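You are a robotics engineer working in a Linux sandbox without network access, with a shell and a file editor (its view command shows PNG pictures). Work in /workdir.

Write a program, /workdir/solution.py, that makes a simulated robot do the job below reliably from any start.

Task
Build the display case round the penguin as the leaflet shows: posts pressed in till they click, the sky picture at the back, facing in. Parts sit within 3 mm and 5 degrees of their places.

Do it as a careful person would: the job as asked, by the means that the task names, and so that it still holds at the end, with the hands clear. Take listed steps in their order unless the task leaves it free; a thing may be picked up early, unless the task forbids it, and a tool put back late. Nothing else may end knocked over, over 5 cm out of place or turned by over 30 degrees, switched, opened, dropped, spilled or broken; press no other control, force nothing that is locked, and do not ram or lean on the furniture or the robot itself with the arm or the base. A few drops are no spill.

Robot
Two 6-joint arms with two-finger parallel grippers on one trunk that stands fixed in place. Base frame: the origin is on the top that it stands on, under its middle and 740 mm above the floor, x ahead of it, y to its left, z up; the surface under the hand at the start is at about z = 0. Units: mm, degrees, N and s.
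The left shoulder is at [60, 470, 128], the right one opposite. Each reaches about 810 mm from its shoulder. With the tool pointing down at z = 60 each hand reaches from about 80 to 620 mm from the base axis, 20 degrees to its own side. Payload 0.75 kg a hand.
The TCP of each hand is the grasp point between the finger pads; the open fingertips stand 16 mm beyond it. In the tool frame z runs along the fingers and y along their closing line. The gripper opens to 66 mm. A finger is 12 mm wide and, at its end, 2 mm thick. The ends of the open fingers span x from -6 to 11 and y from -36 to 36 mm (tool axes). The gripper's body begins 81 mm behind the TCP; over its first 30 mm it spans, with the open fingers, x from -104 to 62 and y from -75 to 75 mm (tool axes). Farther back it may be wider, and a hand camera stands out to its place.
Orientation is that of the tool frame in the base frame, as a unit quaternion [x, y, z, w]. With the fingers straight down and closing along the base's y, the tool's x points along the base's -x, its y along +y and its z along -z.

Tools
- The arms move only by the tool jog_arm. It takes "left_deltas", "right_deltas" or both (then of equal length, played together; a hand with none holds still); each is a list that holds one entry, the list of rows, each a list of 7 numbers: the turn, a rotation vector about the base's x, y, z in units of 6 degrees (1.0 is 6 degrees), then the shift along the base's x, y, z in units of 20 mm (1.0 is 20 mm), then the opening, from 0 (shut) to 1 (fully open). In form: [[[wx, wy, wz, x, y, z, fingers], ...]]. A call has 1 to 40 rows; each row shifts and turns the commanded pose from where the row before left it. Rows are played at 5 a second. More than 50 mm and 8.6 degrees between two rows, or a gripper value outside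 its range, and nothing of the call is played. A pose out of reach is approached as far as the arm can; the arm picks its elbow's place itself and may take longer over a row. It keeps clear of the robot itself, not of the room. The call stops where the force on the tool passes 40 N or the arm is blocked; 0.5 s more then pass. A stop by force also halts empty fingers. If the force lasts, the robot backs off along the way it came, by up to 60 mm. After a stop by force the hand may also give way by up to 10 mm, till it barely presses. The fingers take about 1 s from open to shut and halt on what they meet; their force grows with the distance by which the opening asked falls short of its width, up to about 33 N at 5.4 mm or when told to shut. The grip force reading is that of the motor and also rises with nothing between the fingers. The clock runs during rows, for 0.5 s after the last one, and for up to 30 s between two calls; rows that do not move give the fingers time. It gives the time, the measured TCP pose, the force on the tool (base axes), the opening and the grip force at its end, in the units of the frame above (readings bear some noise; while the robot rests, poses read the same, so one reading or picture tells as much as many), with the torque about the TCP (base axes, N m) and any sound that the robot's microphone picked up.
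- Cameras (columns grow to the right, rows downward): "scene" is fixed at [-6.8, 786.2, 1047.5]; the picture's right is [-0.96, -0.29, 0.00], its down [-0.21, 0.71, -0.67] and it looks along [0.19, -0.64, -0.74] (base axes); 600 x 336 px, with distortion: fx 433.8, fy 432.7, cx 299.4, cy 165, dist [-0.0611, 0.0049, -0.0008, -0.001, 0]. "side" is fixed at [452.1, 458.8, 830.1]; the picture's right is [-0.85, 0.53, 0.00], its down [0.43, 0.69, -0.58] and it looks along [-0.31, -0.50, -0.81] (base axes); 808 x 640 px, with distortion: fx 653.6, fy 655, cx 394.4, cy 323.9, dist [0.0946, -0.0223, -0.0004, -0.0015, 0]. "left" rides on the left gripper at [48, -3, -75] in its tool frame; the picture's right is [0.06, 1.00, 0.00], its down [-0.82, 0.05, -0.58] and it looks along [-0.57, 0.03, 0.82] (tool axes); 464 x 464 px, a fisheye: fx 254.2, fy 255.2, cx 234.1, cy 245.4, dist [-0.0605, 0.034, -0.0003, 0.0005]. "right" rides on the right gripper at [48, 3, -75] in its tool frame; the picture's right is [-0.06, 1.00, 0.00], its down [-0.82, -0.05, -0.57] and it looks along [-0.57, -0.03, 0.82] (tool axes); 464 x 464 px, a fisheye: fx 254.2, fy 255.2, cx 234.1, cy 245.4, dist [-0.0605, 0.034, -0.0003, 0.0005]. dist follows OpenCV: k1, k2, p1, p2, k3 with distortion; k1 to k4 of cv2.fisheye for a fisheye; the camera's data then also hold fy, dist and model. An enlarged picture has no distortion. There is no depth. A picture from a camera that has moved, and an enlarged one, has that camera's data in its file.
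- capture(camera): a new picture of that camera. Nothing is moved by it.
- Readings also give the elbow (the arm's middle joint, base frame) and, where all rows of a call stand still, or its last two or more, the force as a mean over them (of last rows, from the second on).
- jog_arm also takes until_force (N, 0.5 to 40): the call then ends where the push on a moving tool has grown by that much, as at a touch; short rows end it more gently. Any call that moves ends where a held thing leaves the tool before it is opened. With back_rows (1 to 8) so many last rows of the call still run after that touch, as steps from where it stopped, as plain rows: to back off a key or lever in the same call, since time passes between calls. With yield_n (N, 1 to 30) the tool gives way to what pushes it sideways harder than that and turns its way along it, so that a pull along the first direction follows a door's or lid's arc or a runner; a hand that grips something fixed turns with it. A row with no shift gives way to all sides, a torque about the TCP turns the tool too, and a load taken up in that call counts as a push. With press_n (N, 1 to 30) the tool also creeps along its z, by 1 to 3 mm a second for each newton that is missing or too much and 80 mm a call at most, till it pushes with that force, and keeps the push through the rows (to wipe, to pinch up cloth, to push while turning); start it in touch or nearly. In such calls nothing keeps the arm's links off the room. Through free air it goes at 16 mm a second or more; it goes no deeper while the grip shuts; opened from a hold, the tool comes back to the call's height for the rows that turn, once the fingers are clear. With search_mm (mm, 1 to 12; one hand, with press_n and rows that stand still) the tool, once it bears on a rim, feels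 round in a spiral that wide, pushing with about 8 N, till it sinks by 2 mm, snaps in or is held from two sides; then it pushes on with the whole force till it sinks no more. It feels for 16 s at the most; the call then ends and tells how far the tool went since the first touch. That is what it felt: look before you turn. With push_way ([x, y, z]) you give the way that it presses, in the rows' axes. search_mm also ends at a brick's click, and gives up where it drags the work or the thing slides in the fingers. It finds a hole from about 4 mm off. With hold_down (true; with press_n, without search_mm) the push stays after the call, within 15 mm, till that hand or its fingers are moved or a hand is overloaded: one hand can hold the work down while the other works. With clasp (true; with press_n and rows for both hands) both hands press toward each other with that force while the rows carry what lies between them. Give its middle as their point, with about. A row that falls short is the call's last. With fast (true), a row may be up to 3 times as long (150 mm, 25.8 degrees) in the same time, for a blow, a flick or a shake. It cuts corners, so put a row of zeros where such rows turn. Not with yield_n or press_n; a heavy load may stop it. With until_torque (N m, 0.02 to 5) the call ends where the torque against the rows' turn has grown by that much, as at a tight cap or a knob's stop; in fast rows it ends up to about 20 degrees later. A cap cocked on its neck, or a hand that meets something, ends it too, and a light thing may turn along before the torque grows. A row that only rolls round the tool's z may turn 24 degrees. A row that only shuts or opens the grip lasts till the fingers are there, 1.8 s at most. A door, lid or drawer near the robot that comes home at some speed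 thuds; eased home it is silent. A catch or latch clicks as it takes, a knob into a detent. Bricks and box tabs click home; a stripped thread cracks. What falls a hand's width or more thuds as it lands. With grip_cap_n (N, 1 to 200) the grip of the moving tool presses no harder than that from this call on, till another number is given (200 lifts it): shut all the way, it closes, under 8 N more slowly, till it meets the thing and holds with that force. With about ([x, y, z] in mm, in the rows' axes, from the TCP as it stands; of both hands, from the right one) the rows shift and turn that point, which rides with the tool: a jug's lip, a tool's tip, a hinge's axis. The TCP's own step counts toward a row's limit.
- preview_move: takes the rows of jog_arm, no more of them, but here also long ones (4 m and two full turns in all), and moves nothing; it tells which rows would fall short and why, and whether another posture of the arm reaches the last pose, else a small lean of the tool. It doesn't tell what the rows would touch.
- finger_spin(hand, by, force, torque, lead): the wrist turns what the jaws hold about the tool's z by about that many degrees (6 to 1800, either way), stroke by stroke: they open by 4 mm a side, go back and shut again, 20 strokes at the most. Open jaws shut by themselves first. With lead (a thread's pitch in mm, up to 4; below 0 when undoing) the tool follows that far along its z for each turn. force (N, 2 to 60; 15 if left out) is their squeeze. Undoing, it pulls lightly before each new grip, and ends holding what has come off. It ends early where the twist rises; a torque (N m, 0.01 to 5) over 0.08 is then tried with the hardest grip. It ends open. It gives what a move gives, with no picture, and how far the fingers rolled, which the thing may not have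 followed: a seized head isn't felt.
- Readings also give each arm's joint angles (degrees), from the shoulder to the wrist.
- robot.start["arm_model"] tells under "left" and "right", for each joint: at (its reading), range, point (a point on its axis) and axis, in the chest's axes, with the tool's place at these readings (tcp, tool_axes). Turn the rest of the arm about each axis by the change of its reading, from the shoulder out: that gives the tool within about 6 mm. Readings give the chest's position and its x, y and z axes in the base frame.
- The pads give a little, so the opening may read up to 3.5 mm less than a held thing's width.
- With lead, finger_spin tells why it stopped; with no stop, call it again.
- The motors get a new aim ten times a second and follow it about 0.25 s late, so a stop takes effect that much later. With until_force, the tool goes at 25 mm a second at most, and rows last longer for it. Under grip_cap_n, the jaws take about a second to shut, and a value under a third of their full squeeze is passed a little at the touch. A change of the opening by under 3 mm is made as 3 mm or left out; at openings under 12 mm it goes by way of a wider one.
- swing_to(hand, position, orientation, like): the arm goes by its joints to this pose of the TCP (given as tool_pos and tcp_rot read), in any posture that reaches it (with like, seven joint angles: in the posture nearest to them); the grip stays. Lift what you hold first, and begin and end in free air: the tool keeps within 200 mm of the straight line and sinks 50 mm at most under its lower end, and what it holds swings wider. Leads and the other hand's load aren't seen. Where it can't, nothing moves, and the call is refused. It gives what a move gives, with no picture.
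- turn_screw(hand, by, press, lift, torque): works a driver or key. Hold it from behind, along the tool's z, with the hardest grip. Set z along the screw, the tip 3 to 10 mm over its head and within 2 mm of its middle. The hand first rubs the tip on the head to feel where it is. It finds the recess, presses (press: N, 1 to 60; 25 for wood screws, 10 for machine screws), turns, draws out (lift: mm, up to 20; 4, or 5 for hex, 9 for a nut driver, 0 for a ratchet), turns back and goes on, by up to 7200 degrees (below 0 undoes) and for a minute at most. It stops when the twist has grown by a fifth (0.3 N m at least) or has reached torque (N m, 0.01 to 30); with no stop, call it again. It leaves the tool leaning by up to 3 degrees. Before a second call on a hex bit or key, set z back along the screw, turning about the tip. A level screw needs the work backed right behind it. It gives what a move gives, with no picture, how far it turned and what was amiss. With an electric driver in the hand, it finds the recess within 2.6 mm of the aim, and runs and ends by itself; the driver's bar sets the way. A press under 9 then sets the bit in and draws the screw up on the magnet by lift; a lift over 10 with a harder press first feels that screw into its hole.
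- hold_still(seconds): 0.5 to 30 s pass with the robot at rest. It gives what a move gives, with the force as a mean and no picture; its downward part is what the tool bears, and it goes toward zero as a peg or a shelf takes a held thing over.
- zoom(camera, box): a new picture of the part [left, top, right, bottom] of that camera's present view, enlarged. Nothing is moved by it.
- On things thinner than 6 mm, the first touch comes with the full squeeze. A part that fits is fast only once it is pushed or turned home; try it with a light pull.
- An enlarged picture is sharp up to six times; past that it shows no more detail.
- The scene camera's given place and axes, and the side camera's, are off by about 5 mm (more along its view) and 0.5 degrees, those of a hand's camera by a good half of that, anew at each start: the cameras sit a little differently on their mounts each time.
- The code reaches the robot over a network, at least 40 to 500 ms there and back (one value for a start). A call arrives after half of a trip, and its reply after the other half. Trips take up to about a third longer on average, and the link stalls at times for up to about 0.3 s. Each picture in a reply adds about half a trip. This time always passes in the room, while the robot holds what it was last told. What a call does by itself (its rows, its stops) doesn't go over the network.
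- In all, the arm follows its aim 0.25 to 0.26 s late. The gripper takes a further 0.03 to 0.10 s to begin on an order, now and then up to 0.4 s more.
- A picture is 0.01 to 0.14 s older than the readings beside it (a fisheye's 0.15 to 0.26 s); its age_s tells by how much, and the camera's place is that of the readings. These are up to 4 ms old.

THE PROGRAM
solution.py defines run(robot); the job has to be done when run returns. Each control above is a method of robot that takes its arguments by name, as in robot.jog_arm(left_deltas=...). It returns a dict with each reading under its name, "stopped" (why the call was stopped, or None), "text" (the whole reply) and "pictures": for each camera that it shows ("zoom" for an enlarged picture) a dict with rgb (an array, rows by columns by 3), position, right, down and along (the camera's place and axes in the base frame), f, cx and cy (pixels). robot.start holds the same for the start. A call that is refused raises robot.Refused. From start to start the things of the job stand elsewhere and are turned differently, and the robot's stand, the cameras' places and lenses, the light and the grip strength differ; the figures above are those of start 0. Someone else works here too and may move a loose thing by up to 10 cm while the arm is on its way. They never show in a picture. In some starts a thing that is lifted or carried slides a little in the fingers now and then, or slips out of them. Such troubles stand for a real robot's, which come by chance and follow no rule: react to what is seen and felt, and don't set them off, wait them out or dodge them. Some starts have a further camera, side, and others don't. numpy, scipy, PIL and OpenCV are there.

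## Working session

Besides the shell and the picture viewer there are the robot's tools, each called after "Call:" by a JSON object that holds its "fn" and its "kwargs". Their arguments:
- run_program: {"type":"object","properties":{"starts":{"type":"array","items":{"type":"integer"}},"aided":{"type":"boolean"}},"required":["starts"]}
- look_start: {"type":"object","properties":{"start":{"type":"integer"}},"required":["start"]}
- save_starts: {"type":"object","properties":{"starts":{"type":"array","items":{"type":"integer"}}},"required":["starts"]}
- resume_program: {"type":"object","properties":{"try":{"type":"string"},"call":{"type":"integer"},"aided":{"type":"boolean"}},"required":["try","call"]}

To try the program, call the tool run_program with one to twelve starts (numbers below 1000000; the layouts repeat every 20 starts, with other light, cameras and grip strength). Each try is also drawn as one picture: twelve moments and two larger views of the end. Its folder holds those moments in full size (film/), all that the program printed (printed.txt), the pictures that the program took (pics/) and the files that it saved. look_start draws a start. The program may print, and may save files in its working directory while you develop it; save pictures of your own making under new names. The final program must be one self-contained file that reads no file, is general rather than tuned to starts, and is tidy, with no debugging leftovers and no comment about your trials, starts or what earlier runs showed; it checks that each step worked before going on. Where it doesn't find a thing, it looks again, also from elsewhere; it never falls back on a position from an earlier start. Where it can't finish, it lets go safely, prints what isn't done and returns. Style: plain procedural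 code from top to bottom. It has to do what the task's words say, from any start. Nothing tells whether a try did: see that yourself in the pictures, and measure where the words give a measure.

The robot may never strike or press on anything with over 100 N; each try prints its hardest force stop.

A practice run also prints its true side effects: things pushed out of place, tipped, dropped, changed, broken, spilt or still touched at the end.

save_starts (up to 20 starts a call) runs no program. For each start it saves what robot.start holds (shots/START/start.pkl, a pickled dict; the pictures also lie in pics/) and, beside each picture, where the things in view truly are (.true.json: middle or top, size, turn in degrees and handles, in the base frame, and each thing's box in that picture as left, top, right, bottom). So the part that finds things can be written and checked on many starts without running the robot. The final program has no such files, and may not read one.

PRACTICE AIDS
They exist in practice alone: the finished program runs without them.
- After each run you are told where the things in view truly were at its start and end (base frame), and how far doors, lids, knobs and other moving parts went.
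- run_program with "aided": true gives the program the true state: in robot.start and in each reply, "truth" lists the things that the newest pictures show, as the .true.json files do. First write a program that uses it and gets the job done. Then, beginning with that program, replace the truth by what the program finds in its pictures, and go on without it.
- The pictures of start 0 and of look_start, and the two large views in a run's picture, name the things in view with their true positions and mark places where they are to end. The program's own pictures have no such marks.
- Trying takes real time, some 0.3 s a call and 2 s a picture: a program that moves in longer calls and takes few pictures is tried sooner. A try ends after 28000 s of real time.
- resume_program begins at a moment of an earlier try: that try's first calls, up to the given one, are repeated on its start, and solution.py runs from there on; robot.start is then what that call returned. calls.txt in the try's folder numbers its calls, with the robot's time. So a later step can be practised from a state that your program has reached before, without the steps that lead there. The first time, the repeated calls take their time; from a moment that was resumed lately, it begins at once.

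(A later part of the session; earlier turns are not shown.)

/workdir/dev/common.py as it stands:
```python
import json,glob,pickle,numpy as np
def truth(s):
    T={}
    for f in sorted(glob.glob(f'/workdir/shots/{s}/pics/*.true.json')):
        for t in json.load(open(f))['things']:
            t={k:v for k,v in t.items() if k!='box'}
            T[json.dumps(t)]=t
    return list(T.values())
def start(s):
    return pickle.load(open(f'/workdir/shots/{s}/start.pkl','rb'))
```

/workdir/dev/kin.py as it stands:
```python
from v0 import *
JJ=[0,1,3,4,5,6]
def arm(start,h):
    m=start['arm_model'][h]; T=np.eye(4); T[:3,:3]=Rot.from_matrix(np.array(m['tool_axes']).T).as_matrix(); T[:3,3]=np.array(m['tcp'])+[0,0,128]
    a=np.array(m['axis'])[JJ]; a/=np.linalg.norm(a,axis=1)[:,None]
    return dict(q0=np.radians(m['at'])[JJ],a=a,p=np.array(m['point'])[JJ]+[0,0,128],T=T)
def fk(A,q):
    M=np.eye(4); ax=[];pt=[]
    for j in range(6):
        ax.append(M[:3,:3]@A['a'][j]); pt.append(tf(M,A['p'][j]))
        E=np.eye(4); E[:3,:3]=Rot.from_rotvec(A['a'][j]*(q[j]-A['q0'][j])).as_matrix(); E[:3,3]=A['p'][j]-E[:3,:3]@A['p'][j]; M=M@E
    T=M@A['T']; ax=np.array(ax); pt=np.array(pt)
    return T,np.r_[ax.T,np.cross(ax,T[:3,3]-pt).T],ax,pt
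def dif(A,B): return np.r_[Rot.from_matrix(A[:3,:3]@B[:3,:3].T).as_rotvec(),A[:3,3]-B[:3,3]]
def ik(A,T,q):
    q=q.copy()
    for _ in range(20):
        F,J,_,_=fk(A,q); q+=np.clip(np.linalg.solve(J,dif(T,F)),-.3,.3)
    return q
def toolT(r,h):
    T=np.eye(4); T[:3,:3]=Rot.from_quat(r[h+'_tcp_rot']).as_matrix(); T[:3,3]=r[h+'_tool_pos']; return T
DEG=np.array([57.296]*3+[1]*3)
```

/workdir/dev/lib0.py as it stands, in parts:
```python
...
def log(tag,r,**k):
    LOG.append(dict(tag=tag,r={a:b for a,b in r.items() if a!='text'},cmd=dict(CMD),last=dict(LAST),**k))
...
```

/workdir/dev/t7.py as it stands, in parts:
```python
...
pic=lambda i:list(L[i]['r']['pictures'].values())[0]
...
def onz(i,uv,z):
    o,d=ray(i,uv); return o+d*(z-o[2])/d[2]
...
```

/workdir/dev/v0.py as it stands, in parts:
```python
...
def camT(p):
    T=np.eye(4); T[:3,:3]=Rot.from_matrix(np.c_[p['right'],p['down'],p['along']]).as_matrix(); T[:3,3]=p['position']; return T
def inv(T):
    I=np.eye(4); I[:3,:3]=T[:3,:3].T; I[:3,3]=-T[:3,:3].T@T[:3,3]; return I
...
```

```bash
cd /workdir/dev; python3 -c "import matplotlib; print(matplotlib.__version__)"; cat > t9.py <<'E'
import pickle,numpy as np,cv2
def plot(series,W=1800,H=170):
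    ims=[]
    for title,t,curves in series:
        im=np.full((H,W,3),255,np.uint8); lo=min(c.min() for c in curves); hi=max(c.max() for c in curves)
        for g in np.arange(np.ceil(lo*2)/2,hi,.5): cv2.line(im,(0,int((hi-g)/(hi-lo)*(H-10)+5)),(W,int((hi-g)/(hi-lo)*(H-10)+5)),(225,225,225),1)
        for c,col in zip(curves,[(255,0,0),(0,0,255),(0,150,0)]):
            pts=np.c_[(t-t[0])/(t[-1]-t[0])*(W-10)+5,(hi-c)/(hi-lo)*(H-10)+5]
            cv2.polylines(im,[np.int32(pts*8)],False,col,1,cv2.LINE_AA,3)
            for p in pts: cv2.circle(im,tuple(np.int32(p*8)),14,col,-1,cv2.LINE_AA,3)
        cv2.putText(im,title,(5,15),0,.5,(0,0,0)); ims.append(im)
    cv2.imwrite('/workdir/dev/t.png',np.vstack(ims))
if __name__=='__main__':
    R=[r for r in pickle.load(open('/workdir/runs/009_start4/rec.pkl','rb')) if r['tag']=='id' and r['h']=='left']
    t=np.array([r['t'] for r in R]); c=np.array([r['offs'][-1] for r in R]); q=c*0+np.array([r['o'] for r in R])
    print(np.diff(t).mean())
    plot([(f'j{j}',t,[c[:,j]+(q-c)[:,j].mean(),q[:,j]]) for j in range(6)])
E
python3 t9.py
```

```text
0.8879194630872482Traceback (most recent call last):
  File "<string>", line 1, in <module>
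    import matplotlib; print(matplotlib.__version__)
    ^^^^^^^^^^^^^^^^^
ModuleNotFoundError: No module named 'matplotlib'
```

View /workdir/dev/t.png

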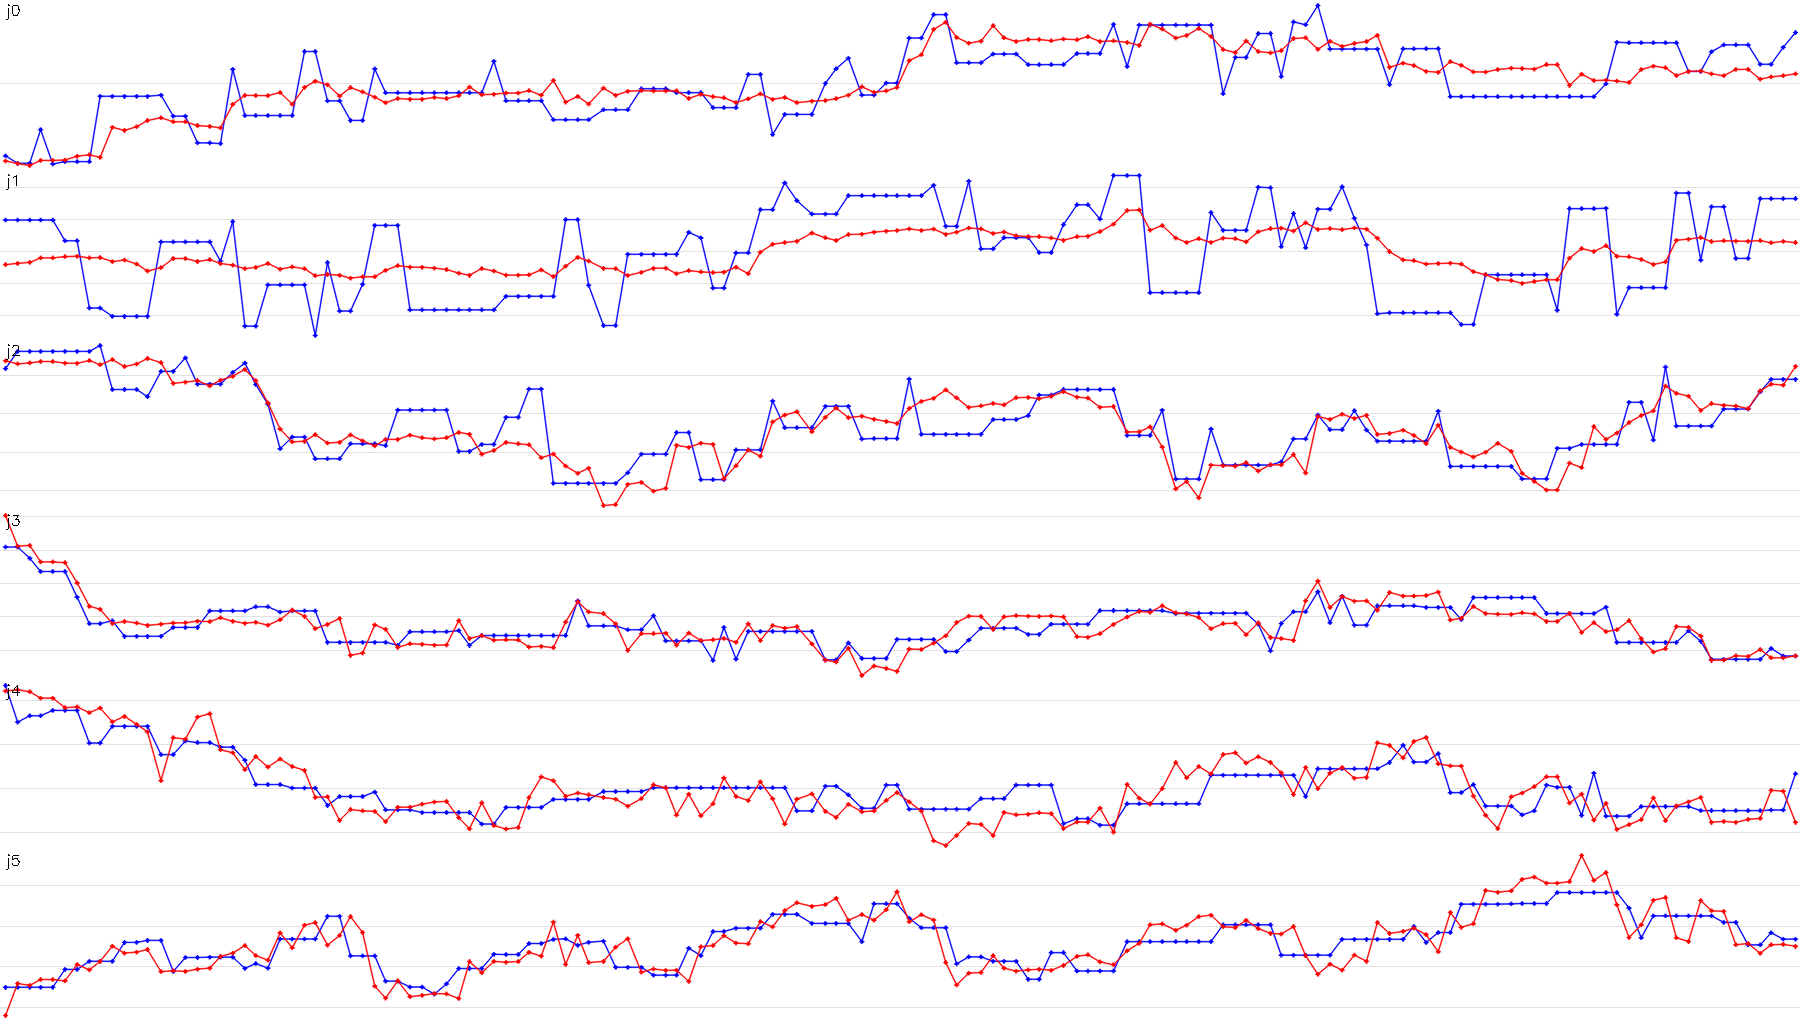

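```bash
cd /workdir/dev; cat > t10.py <<'E'
from t9 import *
from kin import *
from common import start
R=[r for r in pickle.load(open('/workdir/runs/009_start4/rec.pkl','rb')) if r['tag']=='id' and r['h']=='left']
t=np.array([r['t'] for r in R]); c=np.array([r['offs'][-1] for r in R]); q=np.array([r['o'] for r in R]); a=np.array([np.array(r['ang'])[JJ]-np.degrees(r['q']) for r in R])
print((a-q).mean(0),(a-q).std(0))
A=arm(start(4),'left')
e=np.array([dif(r['T'],fk(A,np.radians(r['ang'])[JJ])[0])*DEG for r in R]); print(e.mean(0),e.std(0))
plot([(f'j{j}',t,[c[:,j]+(a-c)[:,j].mean(),a[:,j]]) for j in range(6)])
E
python3 t10.py
```

```text
[ 0.01  0.02 -0.03 -0.03  0.01  0.03] [0.04 0.05 0.08 0.07 0.09 0.08]
[-0.01  0.02 -0.01 -0.02  0.08 -0.02] [0.06 0.05 0.06 0.29 0.19 0.35]
```

View /workdir/dev/t.png

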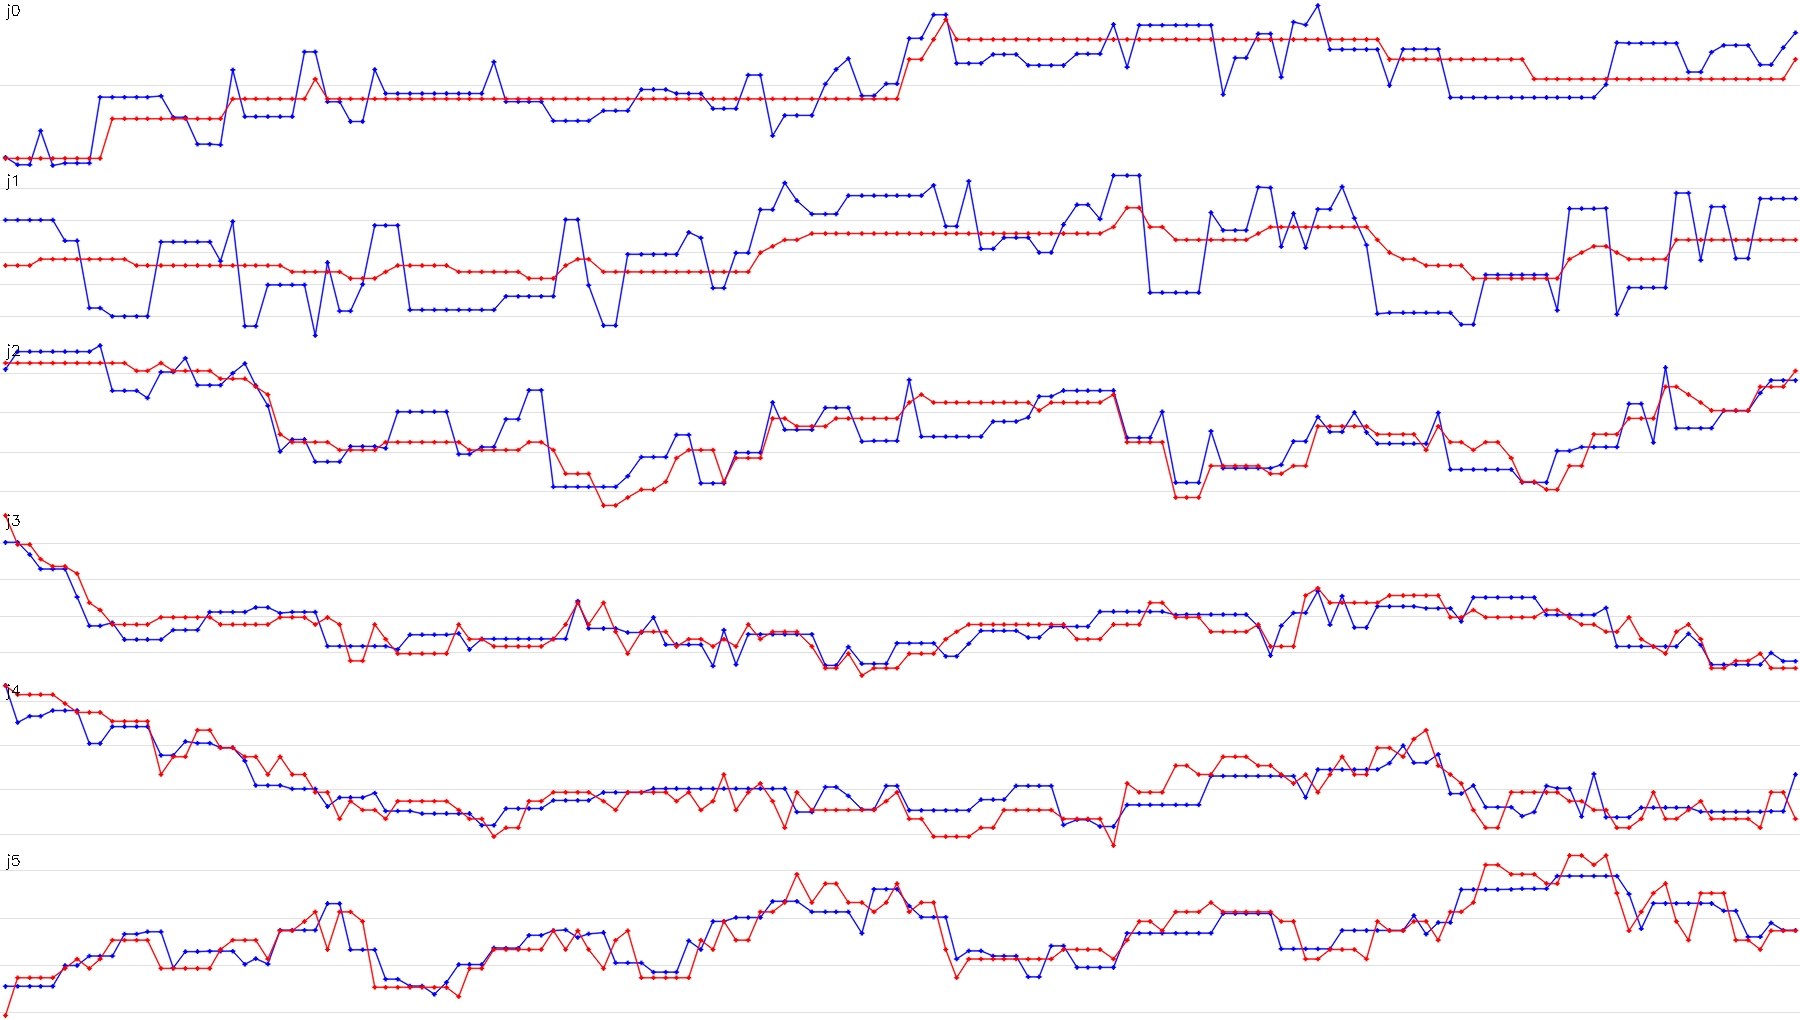

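```bash
cd /workdir/dev; cat > t11.py <<'E'
from kin import *
for run,h in (('009_start4','left'),('009_start15','left'),('009_start4','right'),('009_start7','right')):
    R=[r for r in pickle.load(open(f'/workdir/runs/{run}/rec.pkl','rb')) if r['tag']=='id' and r['h']==h]
    c=np.array([r['offs'][-1] for r in R]); q=np.array([r['o'] for r in R]); a=np.array([np.array(r['ang'])[JJ]-np.degrees(r['q']) for r in R]); a=(a+q)/2
    print(run,h,np.degrees(R[0]['q']))
    X=np.c_[np.diff(c,axis=0),(c-a)[:-1],np.ones(len(c)-1)]; Y=np.diff(a,axis=0)
    B=np.linalg.lstsq(X,Y,rcond=None)[0]
    for j in range(6): print(j,B[:6,j],B[6:12,j],'sd',Y[:,j].std().round(2),(Y-X@B)[:,j].std().round(2))
    still=np.abs(np.diff(c,axis=0)).max(1)==0; print('still',Y[still].round(2)[:8])
E
python3 t11.py
```

```text
009_start4 left [ 56.76  26.59  66.46  21.61  58.52 -39.97]
0 [ 0.16 -0.01 -0.01  0.02 -0.01 -0.01] [ 0.14  0.   -0.01  0.03  0.01  0.01] sd 0.03 0.03
1 [-0.08  0.1   0.   -0.   -0.07  0.01] [ 0.02  0.07  0.02 -0.   -0.01 -0.01] sd 0.08 0.06
2 [ 0.02  0.05  0.32 -0.05  0.2   0.01] [ 0.21  0.04  0.23 -0.08  0.02 -0.05] sd 0.16 0.11
3 [0.08 0.   0.01 0.45 0.14 0.2 ] [ 0.16 -0.02 -0.1   0.49  0.09  0.07] sd 0.16 0.13
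4 [-0.19 -0.04 -0.11  0.12  0.19  0.15] [-0.04 -0.01  0.06 -0.05  0.42 -0.07] sd 0.17 0.14
5 [-0.03 -0.02 -0.08  0.07 -0.11  0.29] [-0.25 -0.    0.09 -0.08 -0.1   0.55] sd 0.19 0.15
still [[ 0.01 -0.08 -0.03 -0.01 -0.05  0.01]
 [-0.   -0.   -0.01 -0.    0.01  0.  ]
 [-0.01  0.04 -0.08  0.    0.12 -0.02]
 [ 0.01  0.   -0.01 -0.   -0.    0.01]
 [ 0.02  0.03 -0.11 -0.03  0.01  0.05]
 [ 0.03 -0.03  0.02 -0.09 -0.06  0.05]
 [ 0.01 -0.04  0.06 -0.   -0.08 -0.01]]
009_start15 left [ 56.75  26.6   66.46  21.62  58.52 -39.98]
0 [ 0.28  0.01 -0.01  0.01  0.01 -0.02] [ 0.29  0.01  0.01 -0.   -0.   -0.04] sd 0.05 0.04
1 [-0.04  0.22 -0.04  0.01  0.01 -0.09] [-0.13  0.13  0.01  0.06  0.01  0.  ] sd 0.19 0.13
2 [ 0.06  0.04  0.46  0.    0.11 -0.17] [ 0.53  0.02  0.39 -0.08  0.15 -0.21] sd 0.24 0.15
3 [-0.02  0.03  0.02  0.59 -0.02  0.03] [-0.05  0.01 -0.01  0.62  0.11  0.12] sd 0.22 0.13
4 [-0.16 -0.05 -0.04  0.01  0.49  0.19] [-0.41 -0.    0.02  0.21  0.51  0.24] sd 0.19 0.15
5 [-0.08 -0.01 -0.04  0.09 -0.01  0.39] [-0.07  0.03 -0.07  0.06 -0.12  0.36] sd 0.15 0.13
still [[-0.04 -0.   -0.05  0.1   0.08 -0.13]
 [-0.   -0.07  0.09  0.   -0.03  0.03]
 [-0.01  0.01 -0.03  0.01  0.12  0.01]
 [-0.    0.    0.07 -0.05 -0.02 -0.01]
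 [ 0.01 -0.08  0.13  0.05 -0.17  0.02]
 [-0.    0.01 -0.09 -0.01  0.03  0.01]
 [-0.01 -0.    0.06  0.01 -0.01 -0.01]]
009_start4 right [ 56.39  26.55  52.9   10.95  83.85 -33.23]
0 [0.23 0.02 0.01 0.01 0.01 0.01] [ 0.22 -0.   -0.06  0.07 -0.05  0.02] sd 0.04 0.03
1 [-0.1   0.08 -0.    0.06  0.02 -0.01] [ 0.06  0.09 -0.01  0.01 -0.    0.02] sd 0.09 0.07
2 [ 0.19  0.09  0.35 -0.24  0.04 -0.03] [-0.13 -0.01  0.4  -0.15  0.18 -0.07] sd 0.14 0.11
3 [ 0.   -0.01 -0.04  0.35 -0.    0.04] [-0.01 -0.02 -0.01  0.32  0.06 -0.  ] sd 0.09 0.08
4 [-0.28 -0.09 -0.23  0.25  0.61 -0.07] [ 0.1   0.01  0.05  0.05  0.62 -0.1 ] sd 0.28 0.17
5 [-0.02  0.01  0.07  0.06 -0.04  0.35] [-0.06  0.   -0.02  0.13 -0.06  0.43] sd 0.1 0.08
still [[-0.    0.02 -0.11  0.    0.05 -0.03]
 [-0.01 -0.   -0.01  0.    0.01 -0.01]
 [ 0.06  0.17 -0.07  0.02  0.11  0.06]
 [ 0.    0.01 -0.07 -0.    0.01  0.  ]
 [-0.01 -0.03 -0.06  0.1  -0.02  0.04]]
009_start7 right [ 47.98  24.21  56.69  13.27  84.17 -41.68]
0 [ 0.24  0.01  0.06 -0.    0.02 -0.02] [0.19 0.01 0.02 0.01 0.01 0.07] sd 0.05 0.04
1 [-0.04  0.07 -0.02 -0.03  0.    0.01] [-0.06  0.07 -0.01  0.02  0.01  0.06] sd 0.08 0.06
2 [ 0.06  0.01  0.3  -0.05  0.02 -0.06] [ 0.2   0.    0.32  0.05  0.04 -0.08] sd 0.12 0.1
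3 [ 0.02 -0.02 -0.1   0.48 -0.01  0.02] [-0.   -0.02 -0.06  0.35 -0.03 -0.12] sd 0.14 0.08
4 [-0.01 -0.02 -0.23  0.07  0.63  0.02] [-0.27  0.02 -0.08 -0.07  0.58 -0.05] sd 0.28 0.17
5 [ 0.05  0.   -0.04  0.01 -0.06  0.3 ] [-0.04 -0.   -0.01  0.08  0.01  0.44] sd 0.09 0.07
still [[-0.01  0.03 -0.07  0.   -0.02  0.04]
 [-0.    0.   -0.01 -0.    0.01  0.  ]
 [-0.   -0.   -0.05  0.    0.   -0.  ]
 [ 0.    0.05 -0.   -0.    0.    0.  ]
 [ 0.03 -0.02 -0.12 -0.01  0.04  0.04]]
```

```bash
cd /workdir/dev; cat >> t11.py <<'E'
    A=arm(pickle.load(open('/workdir/shots/4/start.pkl','rb')),h); J=fk(A,R[0]['q'])[1]
    d=np.radians(np.diff(c,axis=0))@J.T*DEG; m=np.linalg.norm(d[:,3:],axis=1); res=(Y-X@B)
    for lo,hi in ((0,.001),(.001,.5),(.5,1),(1,2),(2,4),(4,8),(8,50)):
        k=(m>=lo)&(m<hi); 
        if k.sum()>1: print('  step',lo,hi,k.sum(),np.sqrt((Y[k]**2).mean(0)),np.sqrt((res[k]**2).mean(0)))
E
python3 t11.py | grep -E 'step|start'
```

```text
009_start4 left [ 56.76  26.59  66.46  21.61  58.52 -39.97]
  step 0 0.001 12 [0.01 0.03 0.06 0.08 0.12 0.07] [0.02 0.04 0.09 0.08 0.12 0.09]
  step 0.001 0.5 8 [0.02 0.04 0.08 0.11 0.07 0.08] [0.02 0.04 0.06 0.07 0.13 0.07]
  step 0.5 1 14 [0.01 0.04 0.07 0.08 0.12 0.13] [0.02 0.04 0.09 0.1  0.12 0.12]
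  step 1 2 29 [0.03 0.06 0.14 0.17 0.15 0.13] [0.03 0.05 0.11 0.11 0.13 0.1 ]
  step 2 4 30 [0.03 0.04 0.11 0.15 0.18 0.15] [0.02 0.04 0.1  0.11 0.14 0.13]
  step 4 8 29 [0.05 0.1  0.23 0.2  0.2  0.23] [0.04 0.07 0.16 0.16 0.15 0.17]
  step 8 50 27 [0.04 0.12 0.19 0.2  0.18 0.29] [0.03 0.08 0.11 0.16 0.14 0.22]
009_start15 left [ 56.75  26.6   66.46  21.62  58.52 -39.98]
  step 0 0.001 12 [0.02 0.04 0.07 0.04 0.07 0.05] [0.03 0.06 0.1  0.11 0.11 0.09]
  step 0.001 0.5 8 [0.03 0.09 0.18 0.14 0.1  0.06] [0.03 0.07 0.08 0.14 0.16 0.1 ]
  step 0.5 1 9 [0.01 0.07 0.13 0.05 0.11 0.05] [0.02 0.07 0.12 0.11 0.11 0.1 ]
  step 1 2 25 [0.04 0.04 0.1  0.24 0.16 0.18] [0.04 0.06 0.08 0.15 0.1  0.15]
  step 2 4 25 [0.04 0.09 0.23 0.18 0.18 0.14] [0.03 0.08 0.13 0.09 0.16 0.13]
  step 4 8 29 [0.06 0.16 0.34 0.19 0.3  0.17] [0.05 0.12 0.22 0.12 0.21 0.12]
  step 8 50 41 [0.05 0.33 0.27 0.29 0.18 0.18] [0.04 0.2  0.16 0.16 0.14 0.15]
009_start4 right [ 56.39  26.55  52.9   10.95  83.85 -33.23]
  step 0 0.001 8 [0.02 0.07 0.06 0.06 0.11 0.03] [0.02 0.04 0.05 0.05 0.11 0.06]
  step 0.001 0.5 10 [0.01 0.04 0.07 0.03 0.07 0.03] [0.02 0.05 0.08 0.04 0.14 0.02]
  step 0.5 1 20 [0.04 0.05 0.11 0.11 0.12 0.1 ] [0.03 0.06 0.1  0.09 0.15 0.09]
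  step 1 2 22 [0.04 0.06 0.15 0.06 0.26 0.09] [0.03 0.05 0.12 0.07 0.18 0.08]
  step 2 4 45 [0.05 0.09 0.14 0.13 0.31 0.08] [0.04 0.07 0.11 0.1  0.17 0.07]
  step 4 8 25 [0.03 0.04 0.11 0.04 0.36 0.16] [0.02 0.04 0.08 0.04 0.16 0.11]
  step 8 50 19 [0.07 0.16 0.24 0.1  0.31 0.07] [0.04 0.12 0.16 0.07 0.22 0.07]
009_start7 right [ 47.98  24.21  56.69  13.27  84.17 -41.68]
  step 0 0.001 7 [0.01 0.03 0.06 0.   0.03 0.02] [0.02 0.04 0.05 0.04 0.14 0.05]
  step 0.001 0.5 12 [0.01 0.1  0.13 0.03 0.25 0.03] [0.03 0.08 0.12 0.07 0.21 0.04]
  step 0.5 1 13 [0.01 0.04 0.07 0.06 0.31 0.01] [0.02 0.03 0.06 0.08 0.16 0.05]
  step 1 2 28 [0.04 0.05 0.15 0.1  0.2  0.1 ] [0.04 0.04 0.12 0.08 0.16 0.08]
  step 2 4 48 [0.05 0.07 0.11 0.19 0.29 0.11] [0.04 0.06 0.1  0.07 0.17 0.08]
  step 4 8 25 [0.06 0.08 0.11 0.15 0.38 0.1 ] [0.04 0.07 0.1  0.08 0.19 0.06]
  step 8 50 16 [0.07 0.14 0.11 0.16 0.3  0.1 ] [0.05 0.11 0.1  0.09 0.18 0.07]
```

```bash
cd /workdir/dev; cat > t12.py <<'E'
from t7 import *
for z in (21,23,25):
    print(z,[onz(35,u,z)[:2] for u in [(160,192),(153,324),(202,236),(263,238)]],[onz(38,u,z)[:2] for u in [(345,194),(313,321),(203,232),(279,233)]])
print(onz(35,(160,175),9),onz(38,(341,149),9))
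L6=pickle.load(open('/workdir/runs/006_start4/log.pkl','rb'))
ims=[pic(i)['rgb'] for i in (41,42,43,44,45,46)]+[list(L6[i]['r']['pictures'].values())[0]['rgb'] for i in (22,23,24,25,26,27)]
cv2.imwrite('t.png',np.vstack([np.hstack(ims[i:i+4]) for i in (0,4,8)])[:,:,::-1])
E
python3 t12.py
```

```text
21 [array([ 61.32, 103.58]), array([102.09, 103.84]), array([ 73.28, 116.85]), array([ 73.14, 135.07])] [array([ 62.85, 313.15]), array([103.76, 313.23]), array([ 75.13, 281.53]), array([ 74.5 , 299.78])]
23 [array([ 60.62, 103.5 ]), array([101.04, 103.75]), array([ 72.48, 116.65]), array([ 72.34, 134.72])] [array([ 61.22, 312.67]), array([101.59, 312.75]), array([ 73.33, 281.47]), array([ 72.71, 299.48])]
25 [array([ 59.92, 103.42]), array([ 99.99, 103.67]), array([ 71.68, 116.45]), array([ 71.54, 134.36])] [array([ 59.58, 312.2 ]), array([ 99.41, 312.28]), array([ 71.53, 281.41]), array([ 70.92, 299.18])]
[ 60.7  103.77   9.  ] [ 60.65 312.46   9.  ]
```

View /workdir/dev/t.png

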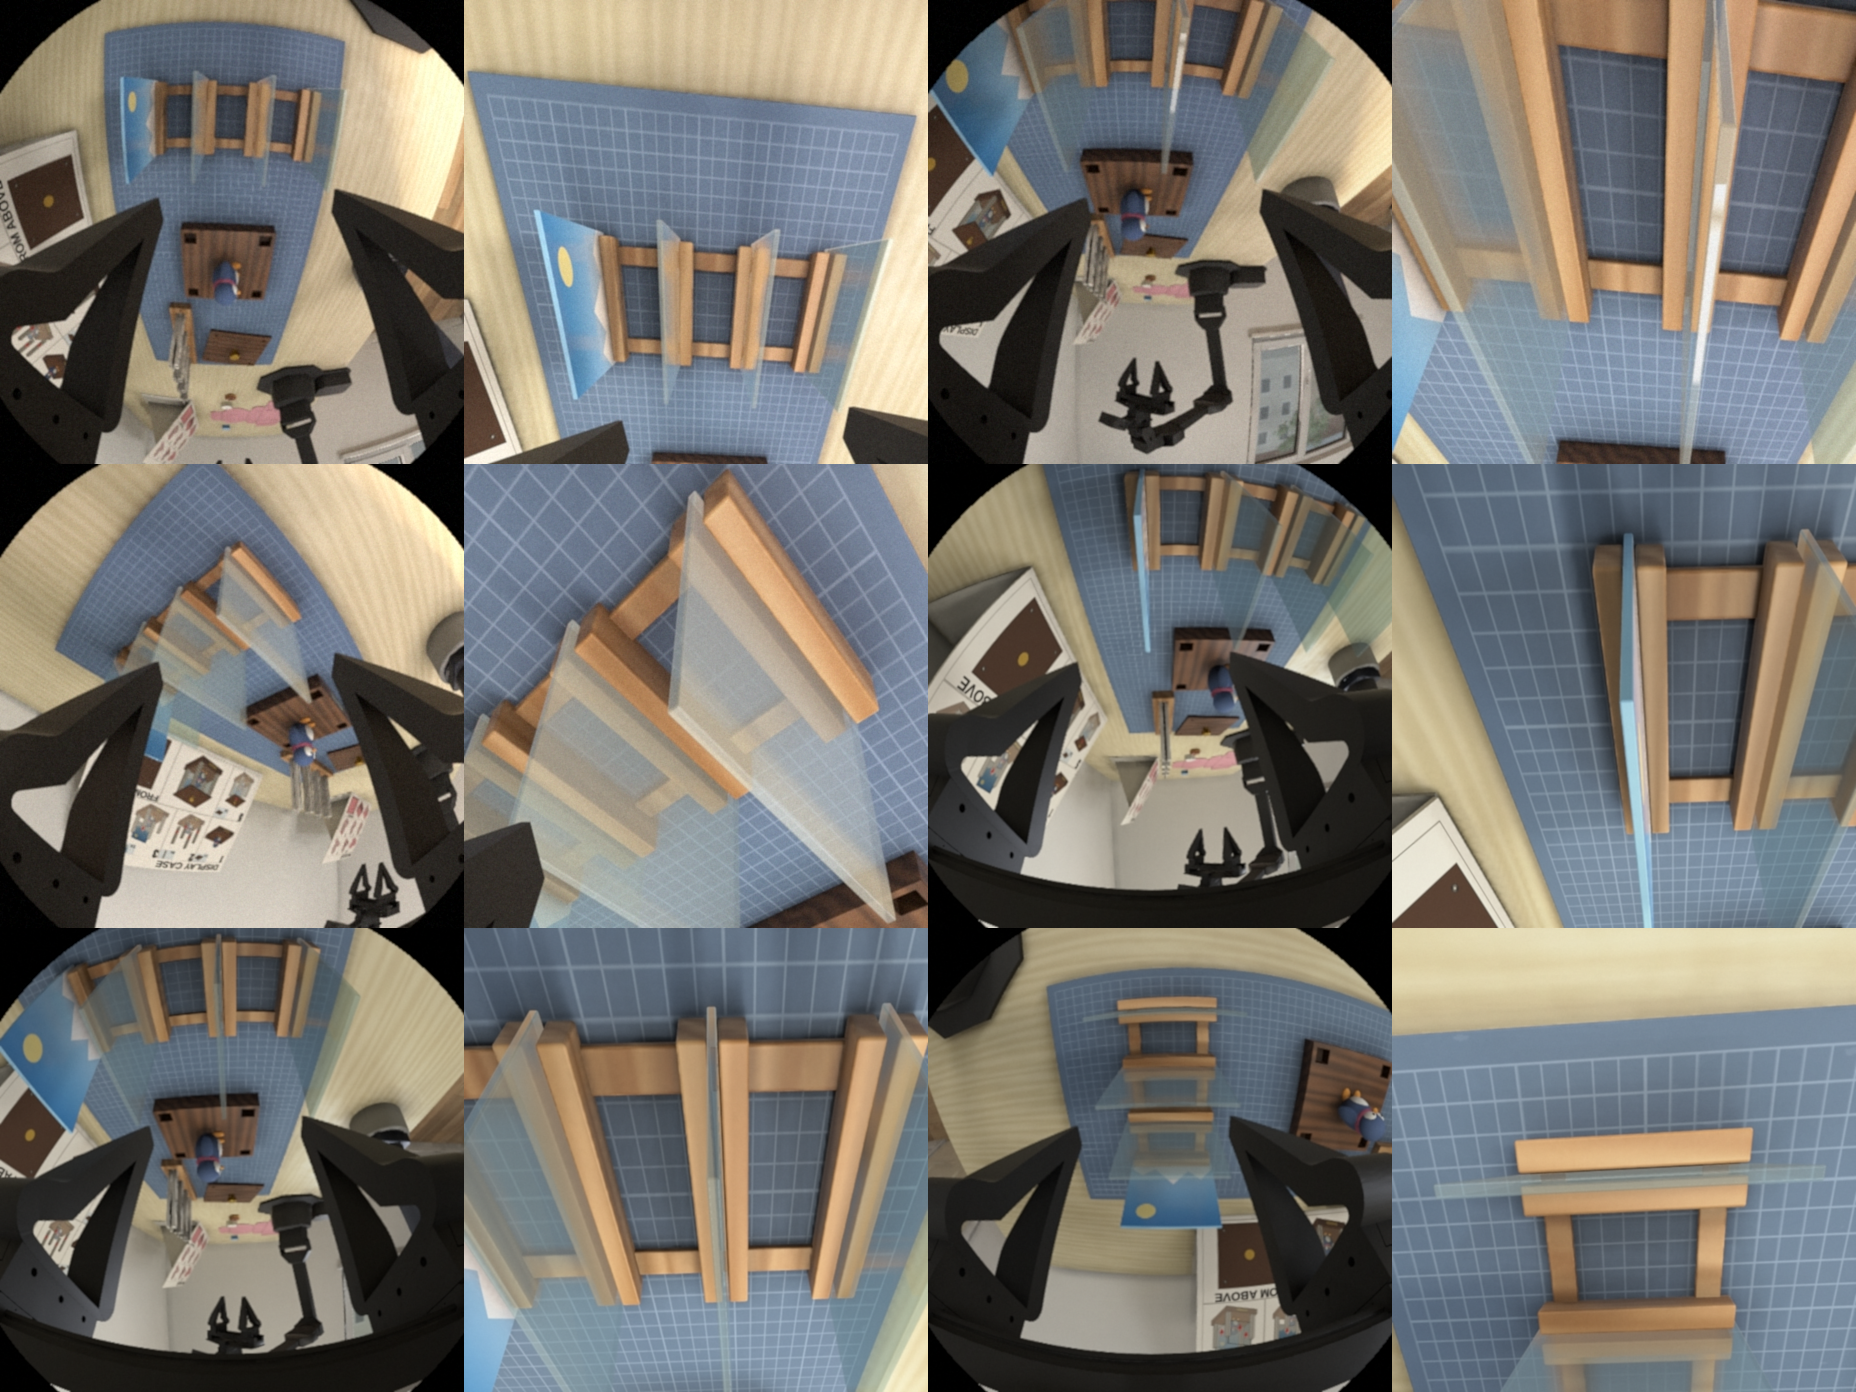

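```bash
cd /workdir/dev; cat > t13.py <<'E'
from kin import *
from common import start
for s in range(20):
    S=start(s); o=[]
    for h in ('left','right'):
        p=S['pictures'][h]; M=inv(toolT(S,h))@camT(p)
        o.append(f"{M[:3,3].round(0)} pitch {np.degrees(np.arctan2(-M[0,2],M[2,2])):.0f} yaw {np.degrees(np.arcsin(M[1,2])):.0f} roll {np.degrees(np.arcsin(M[0,0])):.0f} f {p['f']:.0f} {p['rgb'].shape[:2]} {p.get('model')}")
    print(s,*o)
ims=[]
for s in (4,7,15):
    L=pickle.load(open(f'/workdir/runs/009_start{s}/log.pkl','rb'))
    ims.append(np.hstack([list(L[i]['r']['pictures'].values())[0]['rgb'] for i in (0,2,4,5)]))
    print([e['last']['left_gripper_width'] for e in L])
cv2.imwrite('t.png',np.vstack(ims)[:,:,::-1])
E
python3 t13.py
```

```text
0 [ 47.  -2. -75.] pitch 35 yaw 2 roll 3 f 254 (464, 464) fisheye [ 48.   1. -76.] pitch 35 yaw -2 roll -3 f 254 (464, 464) fisheye
1 [ 48.  -2. -75.] pitch 35 yaw 2 roll 3 f 254 (464, 464) fisheye [ 47.   2. -76.] pitch 35 yaw -2 roll -3 f 254 (464, 464) fisheye
2 [ 46.  -3. -75.] pitch 35 yaw 2 roll 4 f 254 (464, 464) fisheye [ 49.   4. -77.] pitch 35 yaw -2 roll -3 f 254 (464, 464) fisheye
3 [ 48.  -3. -75.] pitch 35 yaw 2 roll 4 f 254 (464, 464) fisheye [ 46.   3. -76.] pitch 35 yaw -2 roll -3 f 254 (464, 464) fisheye
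4 [ 48.  -2. -75.] pitch 35 yaw 2 roll 3 f 254 (464, 464) fisheye [ 48.   2. -76.] pitch 35 yaw -2 roll -4 f 254 (464, 464) fisheye
5 [ 47.  -3. -75.] pitch 35 yaw 2 roll 3 f 254 (464, 464) fisheye [ 48.   4. -76.] pitch 35 yaw -2 roll -3 f 254 (464, 464) fisheye
6 [ 48.  -2. -75.] pitch 35 yaw 2 roll 3 f 254 (464, 464) fisheye [ 47.   2. -76.] pitch 35 yaw -2 roll -4 f 254 (464, 464) fisheye
7 [ 48.  -2. -75.] pitch 35 yaw 2 roll 3 f 254 (464, 464) fisheye [ 47.   2. -76.] pitch 35 yaw -2 roll -3 f 254 (464, 464) fisheye
8 [ 48.  -2. -75.] pitch 35 yaw 2 roll 3 f 254 (464, 464) fisheye [ 47.   2. -76.] pitch 35 yaw -2 roll -4 f 254 (464, 464) fisheye
9 [ 46.  -3. -75.] pitch 35 yaw 2 roll 3 f 254 (464, 464) fisheye [ 49.   3. -76.] pitch 35 yaw -2 roll -3 f 254 (464, 464) fisheye
10 [ 47.  -4. -75.] pitch 35 yaw 2 roll 3 f 254 (464, 464) fisheye [ 48.   4. -76.] pitch 35 yaw -2 roll -4 f 254 (464, 464) fisheye
11 [ 47.  -3. -75.] pitch 35 yaw 2 roll 3 f 254 (464, 464) fisheye [ 49.   4. -76.] pitch 35 yaw -2 roll -3 f 254 (464, 464) fisheye
12 [ 48.  -2. -75.] pitch 35 yaw 2 roll 4 f 254 (464, 464) fisheye [ 47.   1. -76.] pitch 35 yaw -2 roll -3 f 254 (464, 464) fisheye
13 [ 48.  -4. -75.] pitch 35 yaw 2 roll 3 f 254 (464, 464) fisheye [ 47.   4. -76.] pitch 35 yaw -2 roll -4 f 254 (464, 464) fisheye
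14 [ 48.  -3. -75.] pitch 35 yaw 2 roll 3 f 254 (464, 464) fisheye [ 47.   4. -76.] pitch 35 yaw -2 roll -3 f 254 (464, 464) fisheye
15 [ 46.  -3. -75.] pitch 35 yaw 2 roll 3 f 254 (464, 464) fisheye [ 49.   3. -76.] pitch 35 yaw -2 roll -3 f 254 (464, 464) fisheye
16 [ 47.  -4. -75.] pitch 35 yaw 2 roll 4 f 254 (464, 464) fisheye [ 48.   4. -76.] pitch 35 yaw -2 roll -3 f 254 (464, 464) fisheye
17 [ 47.  -2. -75.] pitch 35 yaw 2 roll 3 f 254 (464, 464) fisheye [ 49.   3. -76.] pitch 35 yaw -2 roll -3 f 254 (464, 464) fisheye
18 [ 48.  -3. -75.] pitch 35 yaw 2 roll 3 f 254 (464, 464) fisheye [ 47.   3. -76.] pitch 35 yaw -2 roll -3 f 254 (464, 464) fisheye
19 [ 47.  -4. -75.] pitch 35 yaw 2 roll 3 f 254 (464, 464) fisheye [ 48.   4. -76.] pitch 35 yaw -2 roll -3 f 254 (464, 464) fisheye
[66.0, 40.0, 17.1, 17.1, 0.0, 0.0]
[66.0, 40.0, 16.1, 16.1, 0.0, 0.0]
[66.1, 40.0, 17.1, 17.1, 0.0, 0.0]
```

View /workdir/dev/t.png

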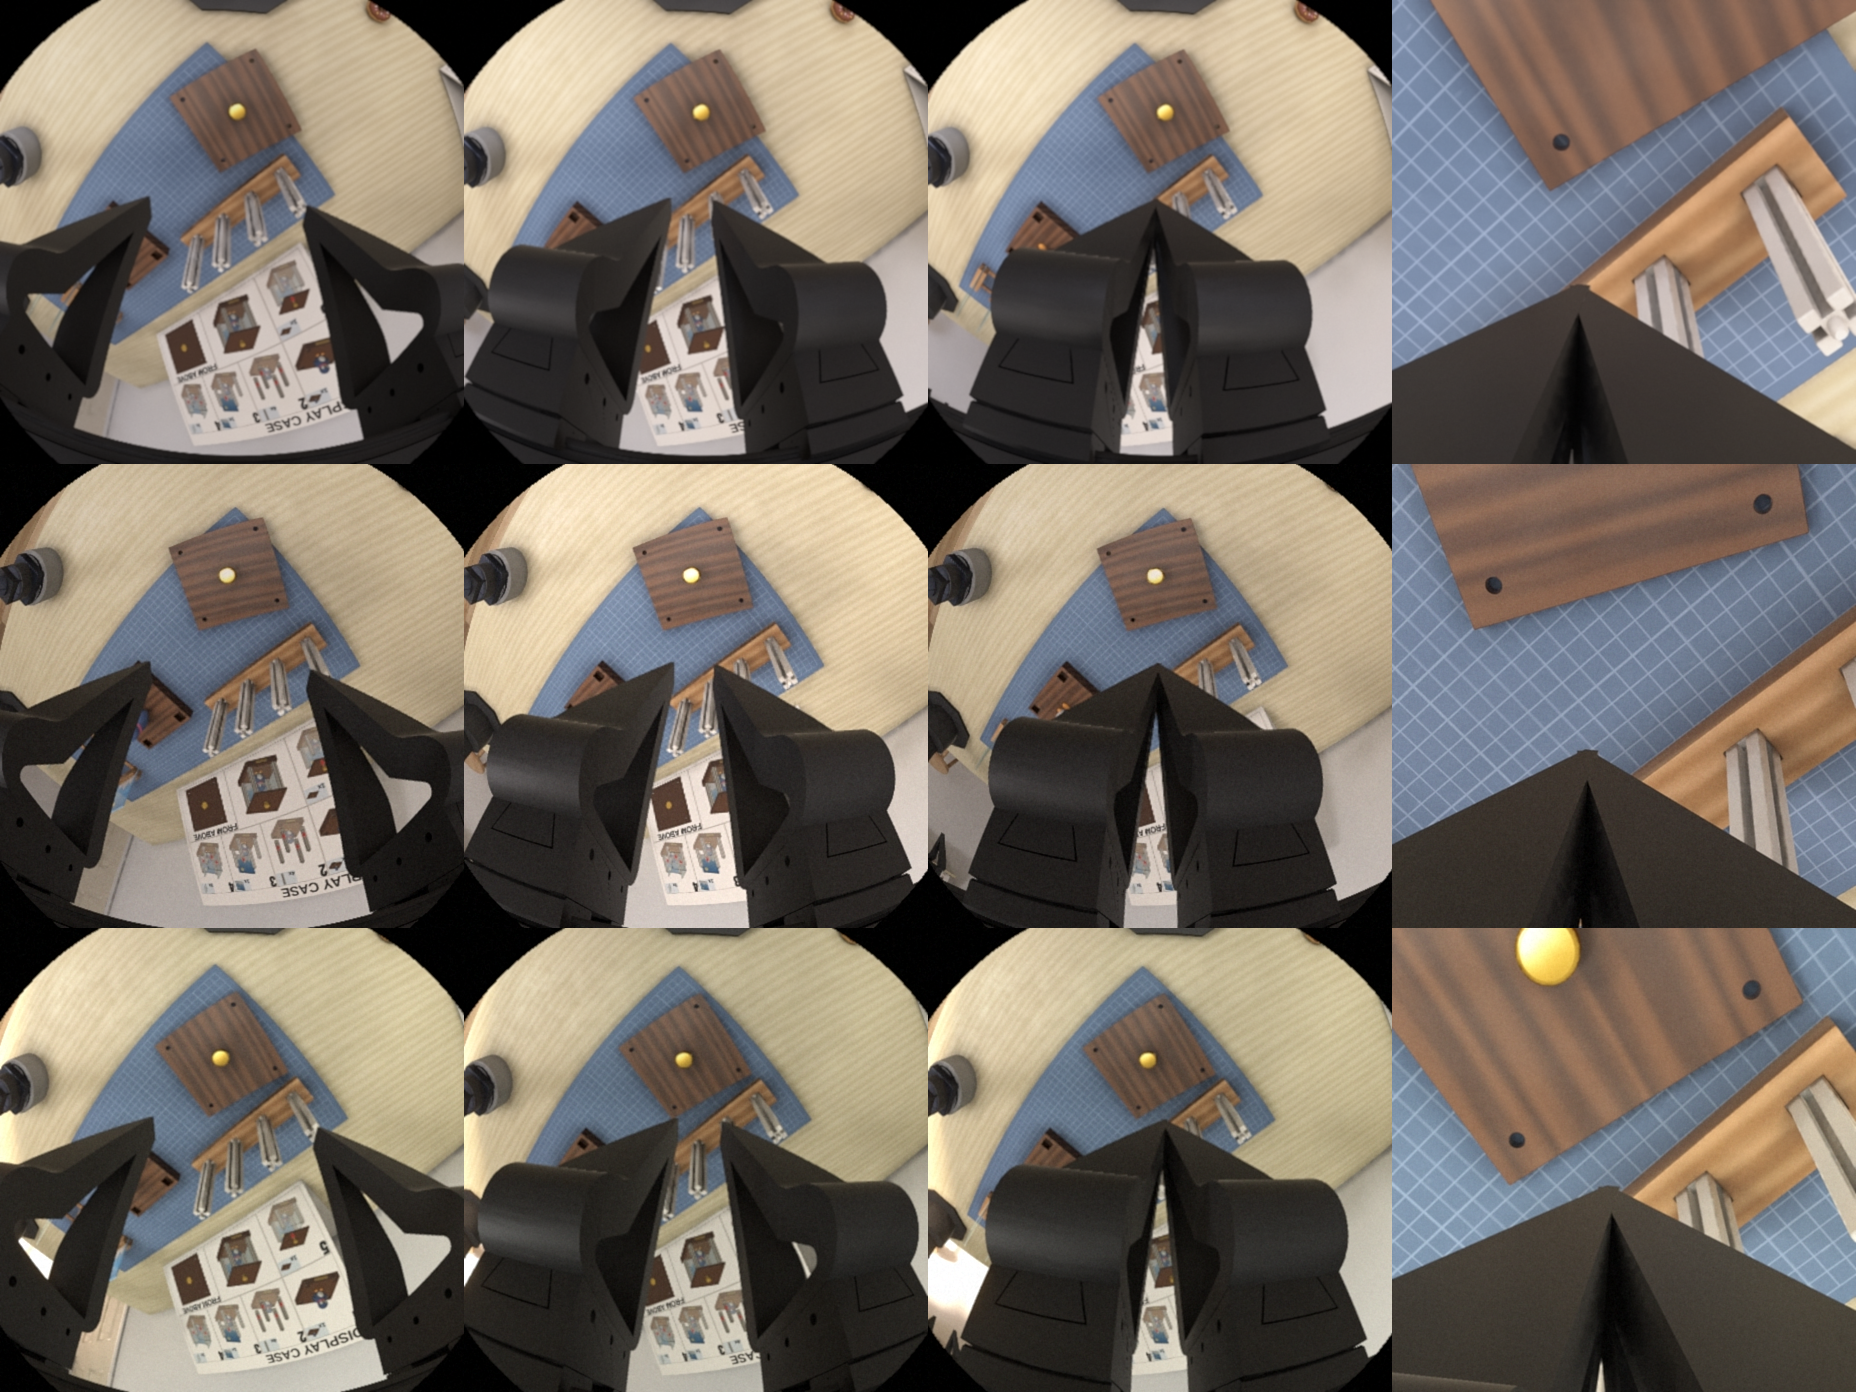

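```bash
cd /workdir/dev; cat > t14.py <<'E'
from kin import *
from common import start
out=[]
for h in ('left','right'):
    im=np.full((928,928,3),255,np.uint8); rng=np.random.default_rng(0)
    for s in range(20):
        p=start(s)['pictures'][h]; v=cv2.resize(cv2.GaussianBlur(p['rgb'].max(2),(0,0),1),None,fx=2,fy=2)
        m=(v<62).astype(np.uint8); m=cv2.morphologyEx(m,cv2.MORPH_OPEN,np.ones((7,7)))
        n,lab=cv2.connectedComponents(m); m=(lab==lab[-1,0]).astype(np.uint8)
        cs,_=cv2.findContours(m,cv2.RETR_LIST,cv2.CHAIN_APPROX_NONE); cv2.drawContours(im,cs,-1,[int(x) for x in rng.integers(0,220,3)],1)
    out.append(im)
cv2.imwrite('t.png',np.hstack(out))
E
python3 t14.py
```

```text
(no output)
```

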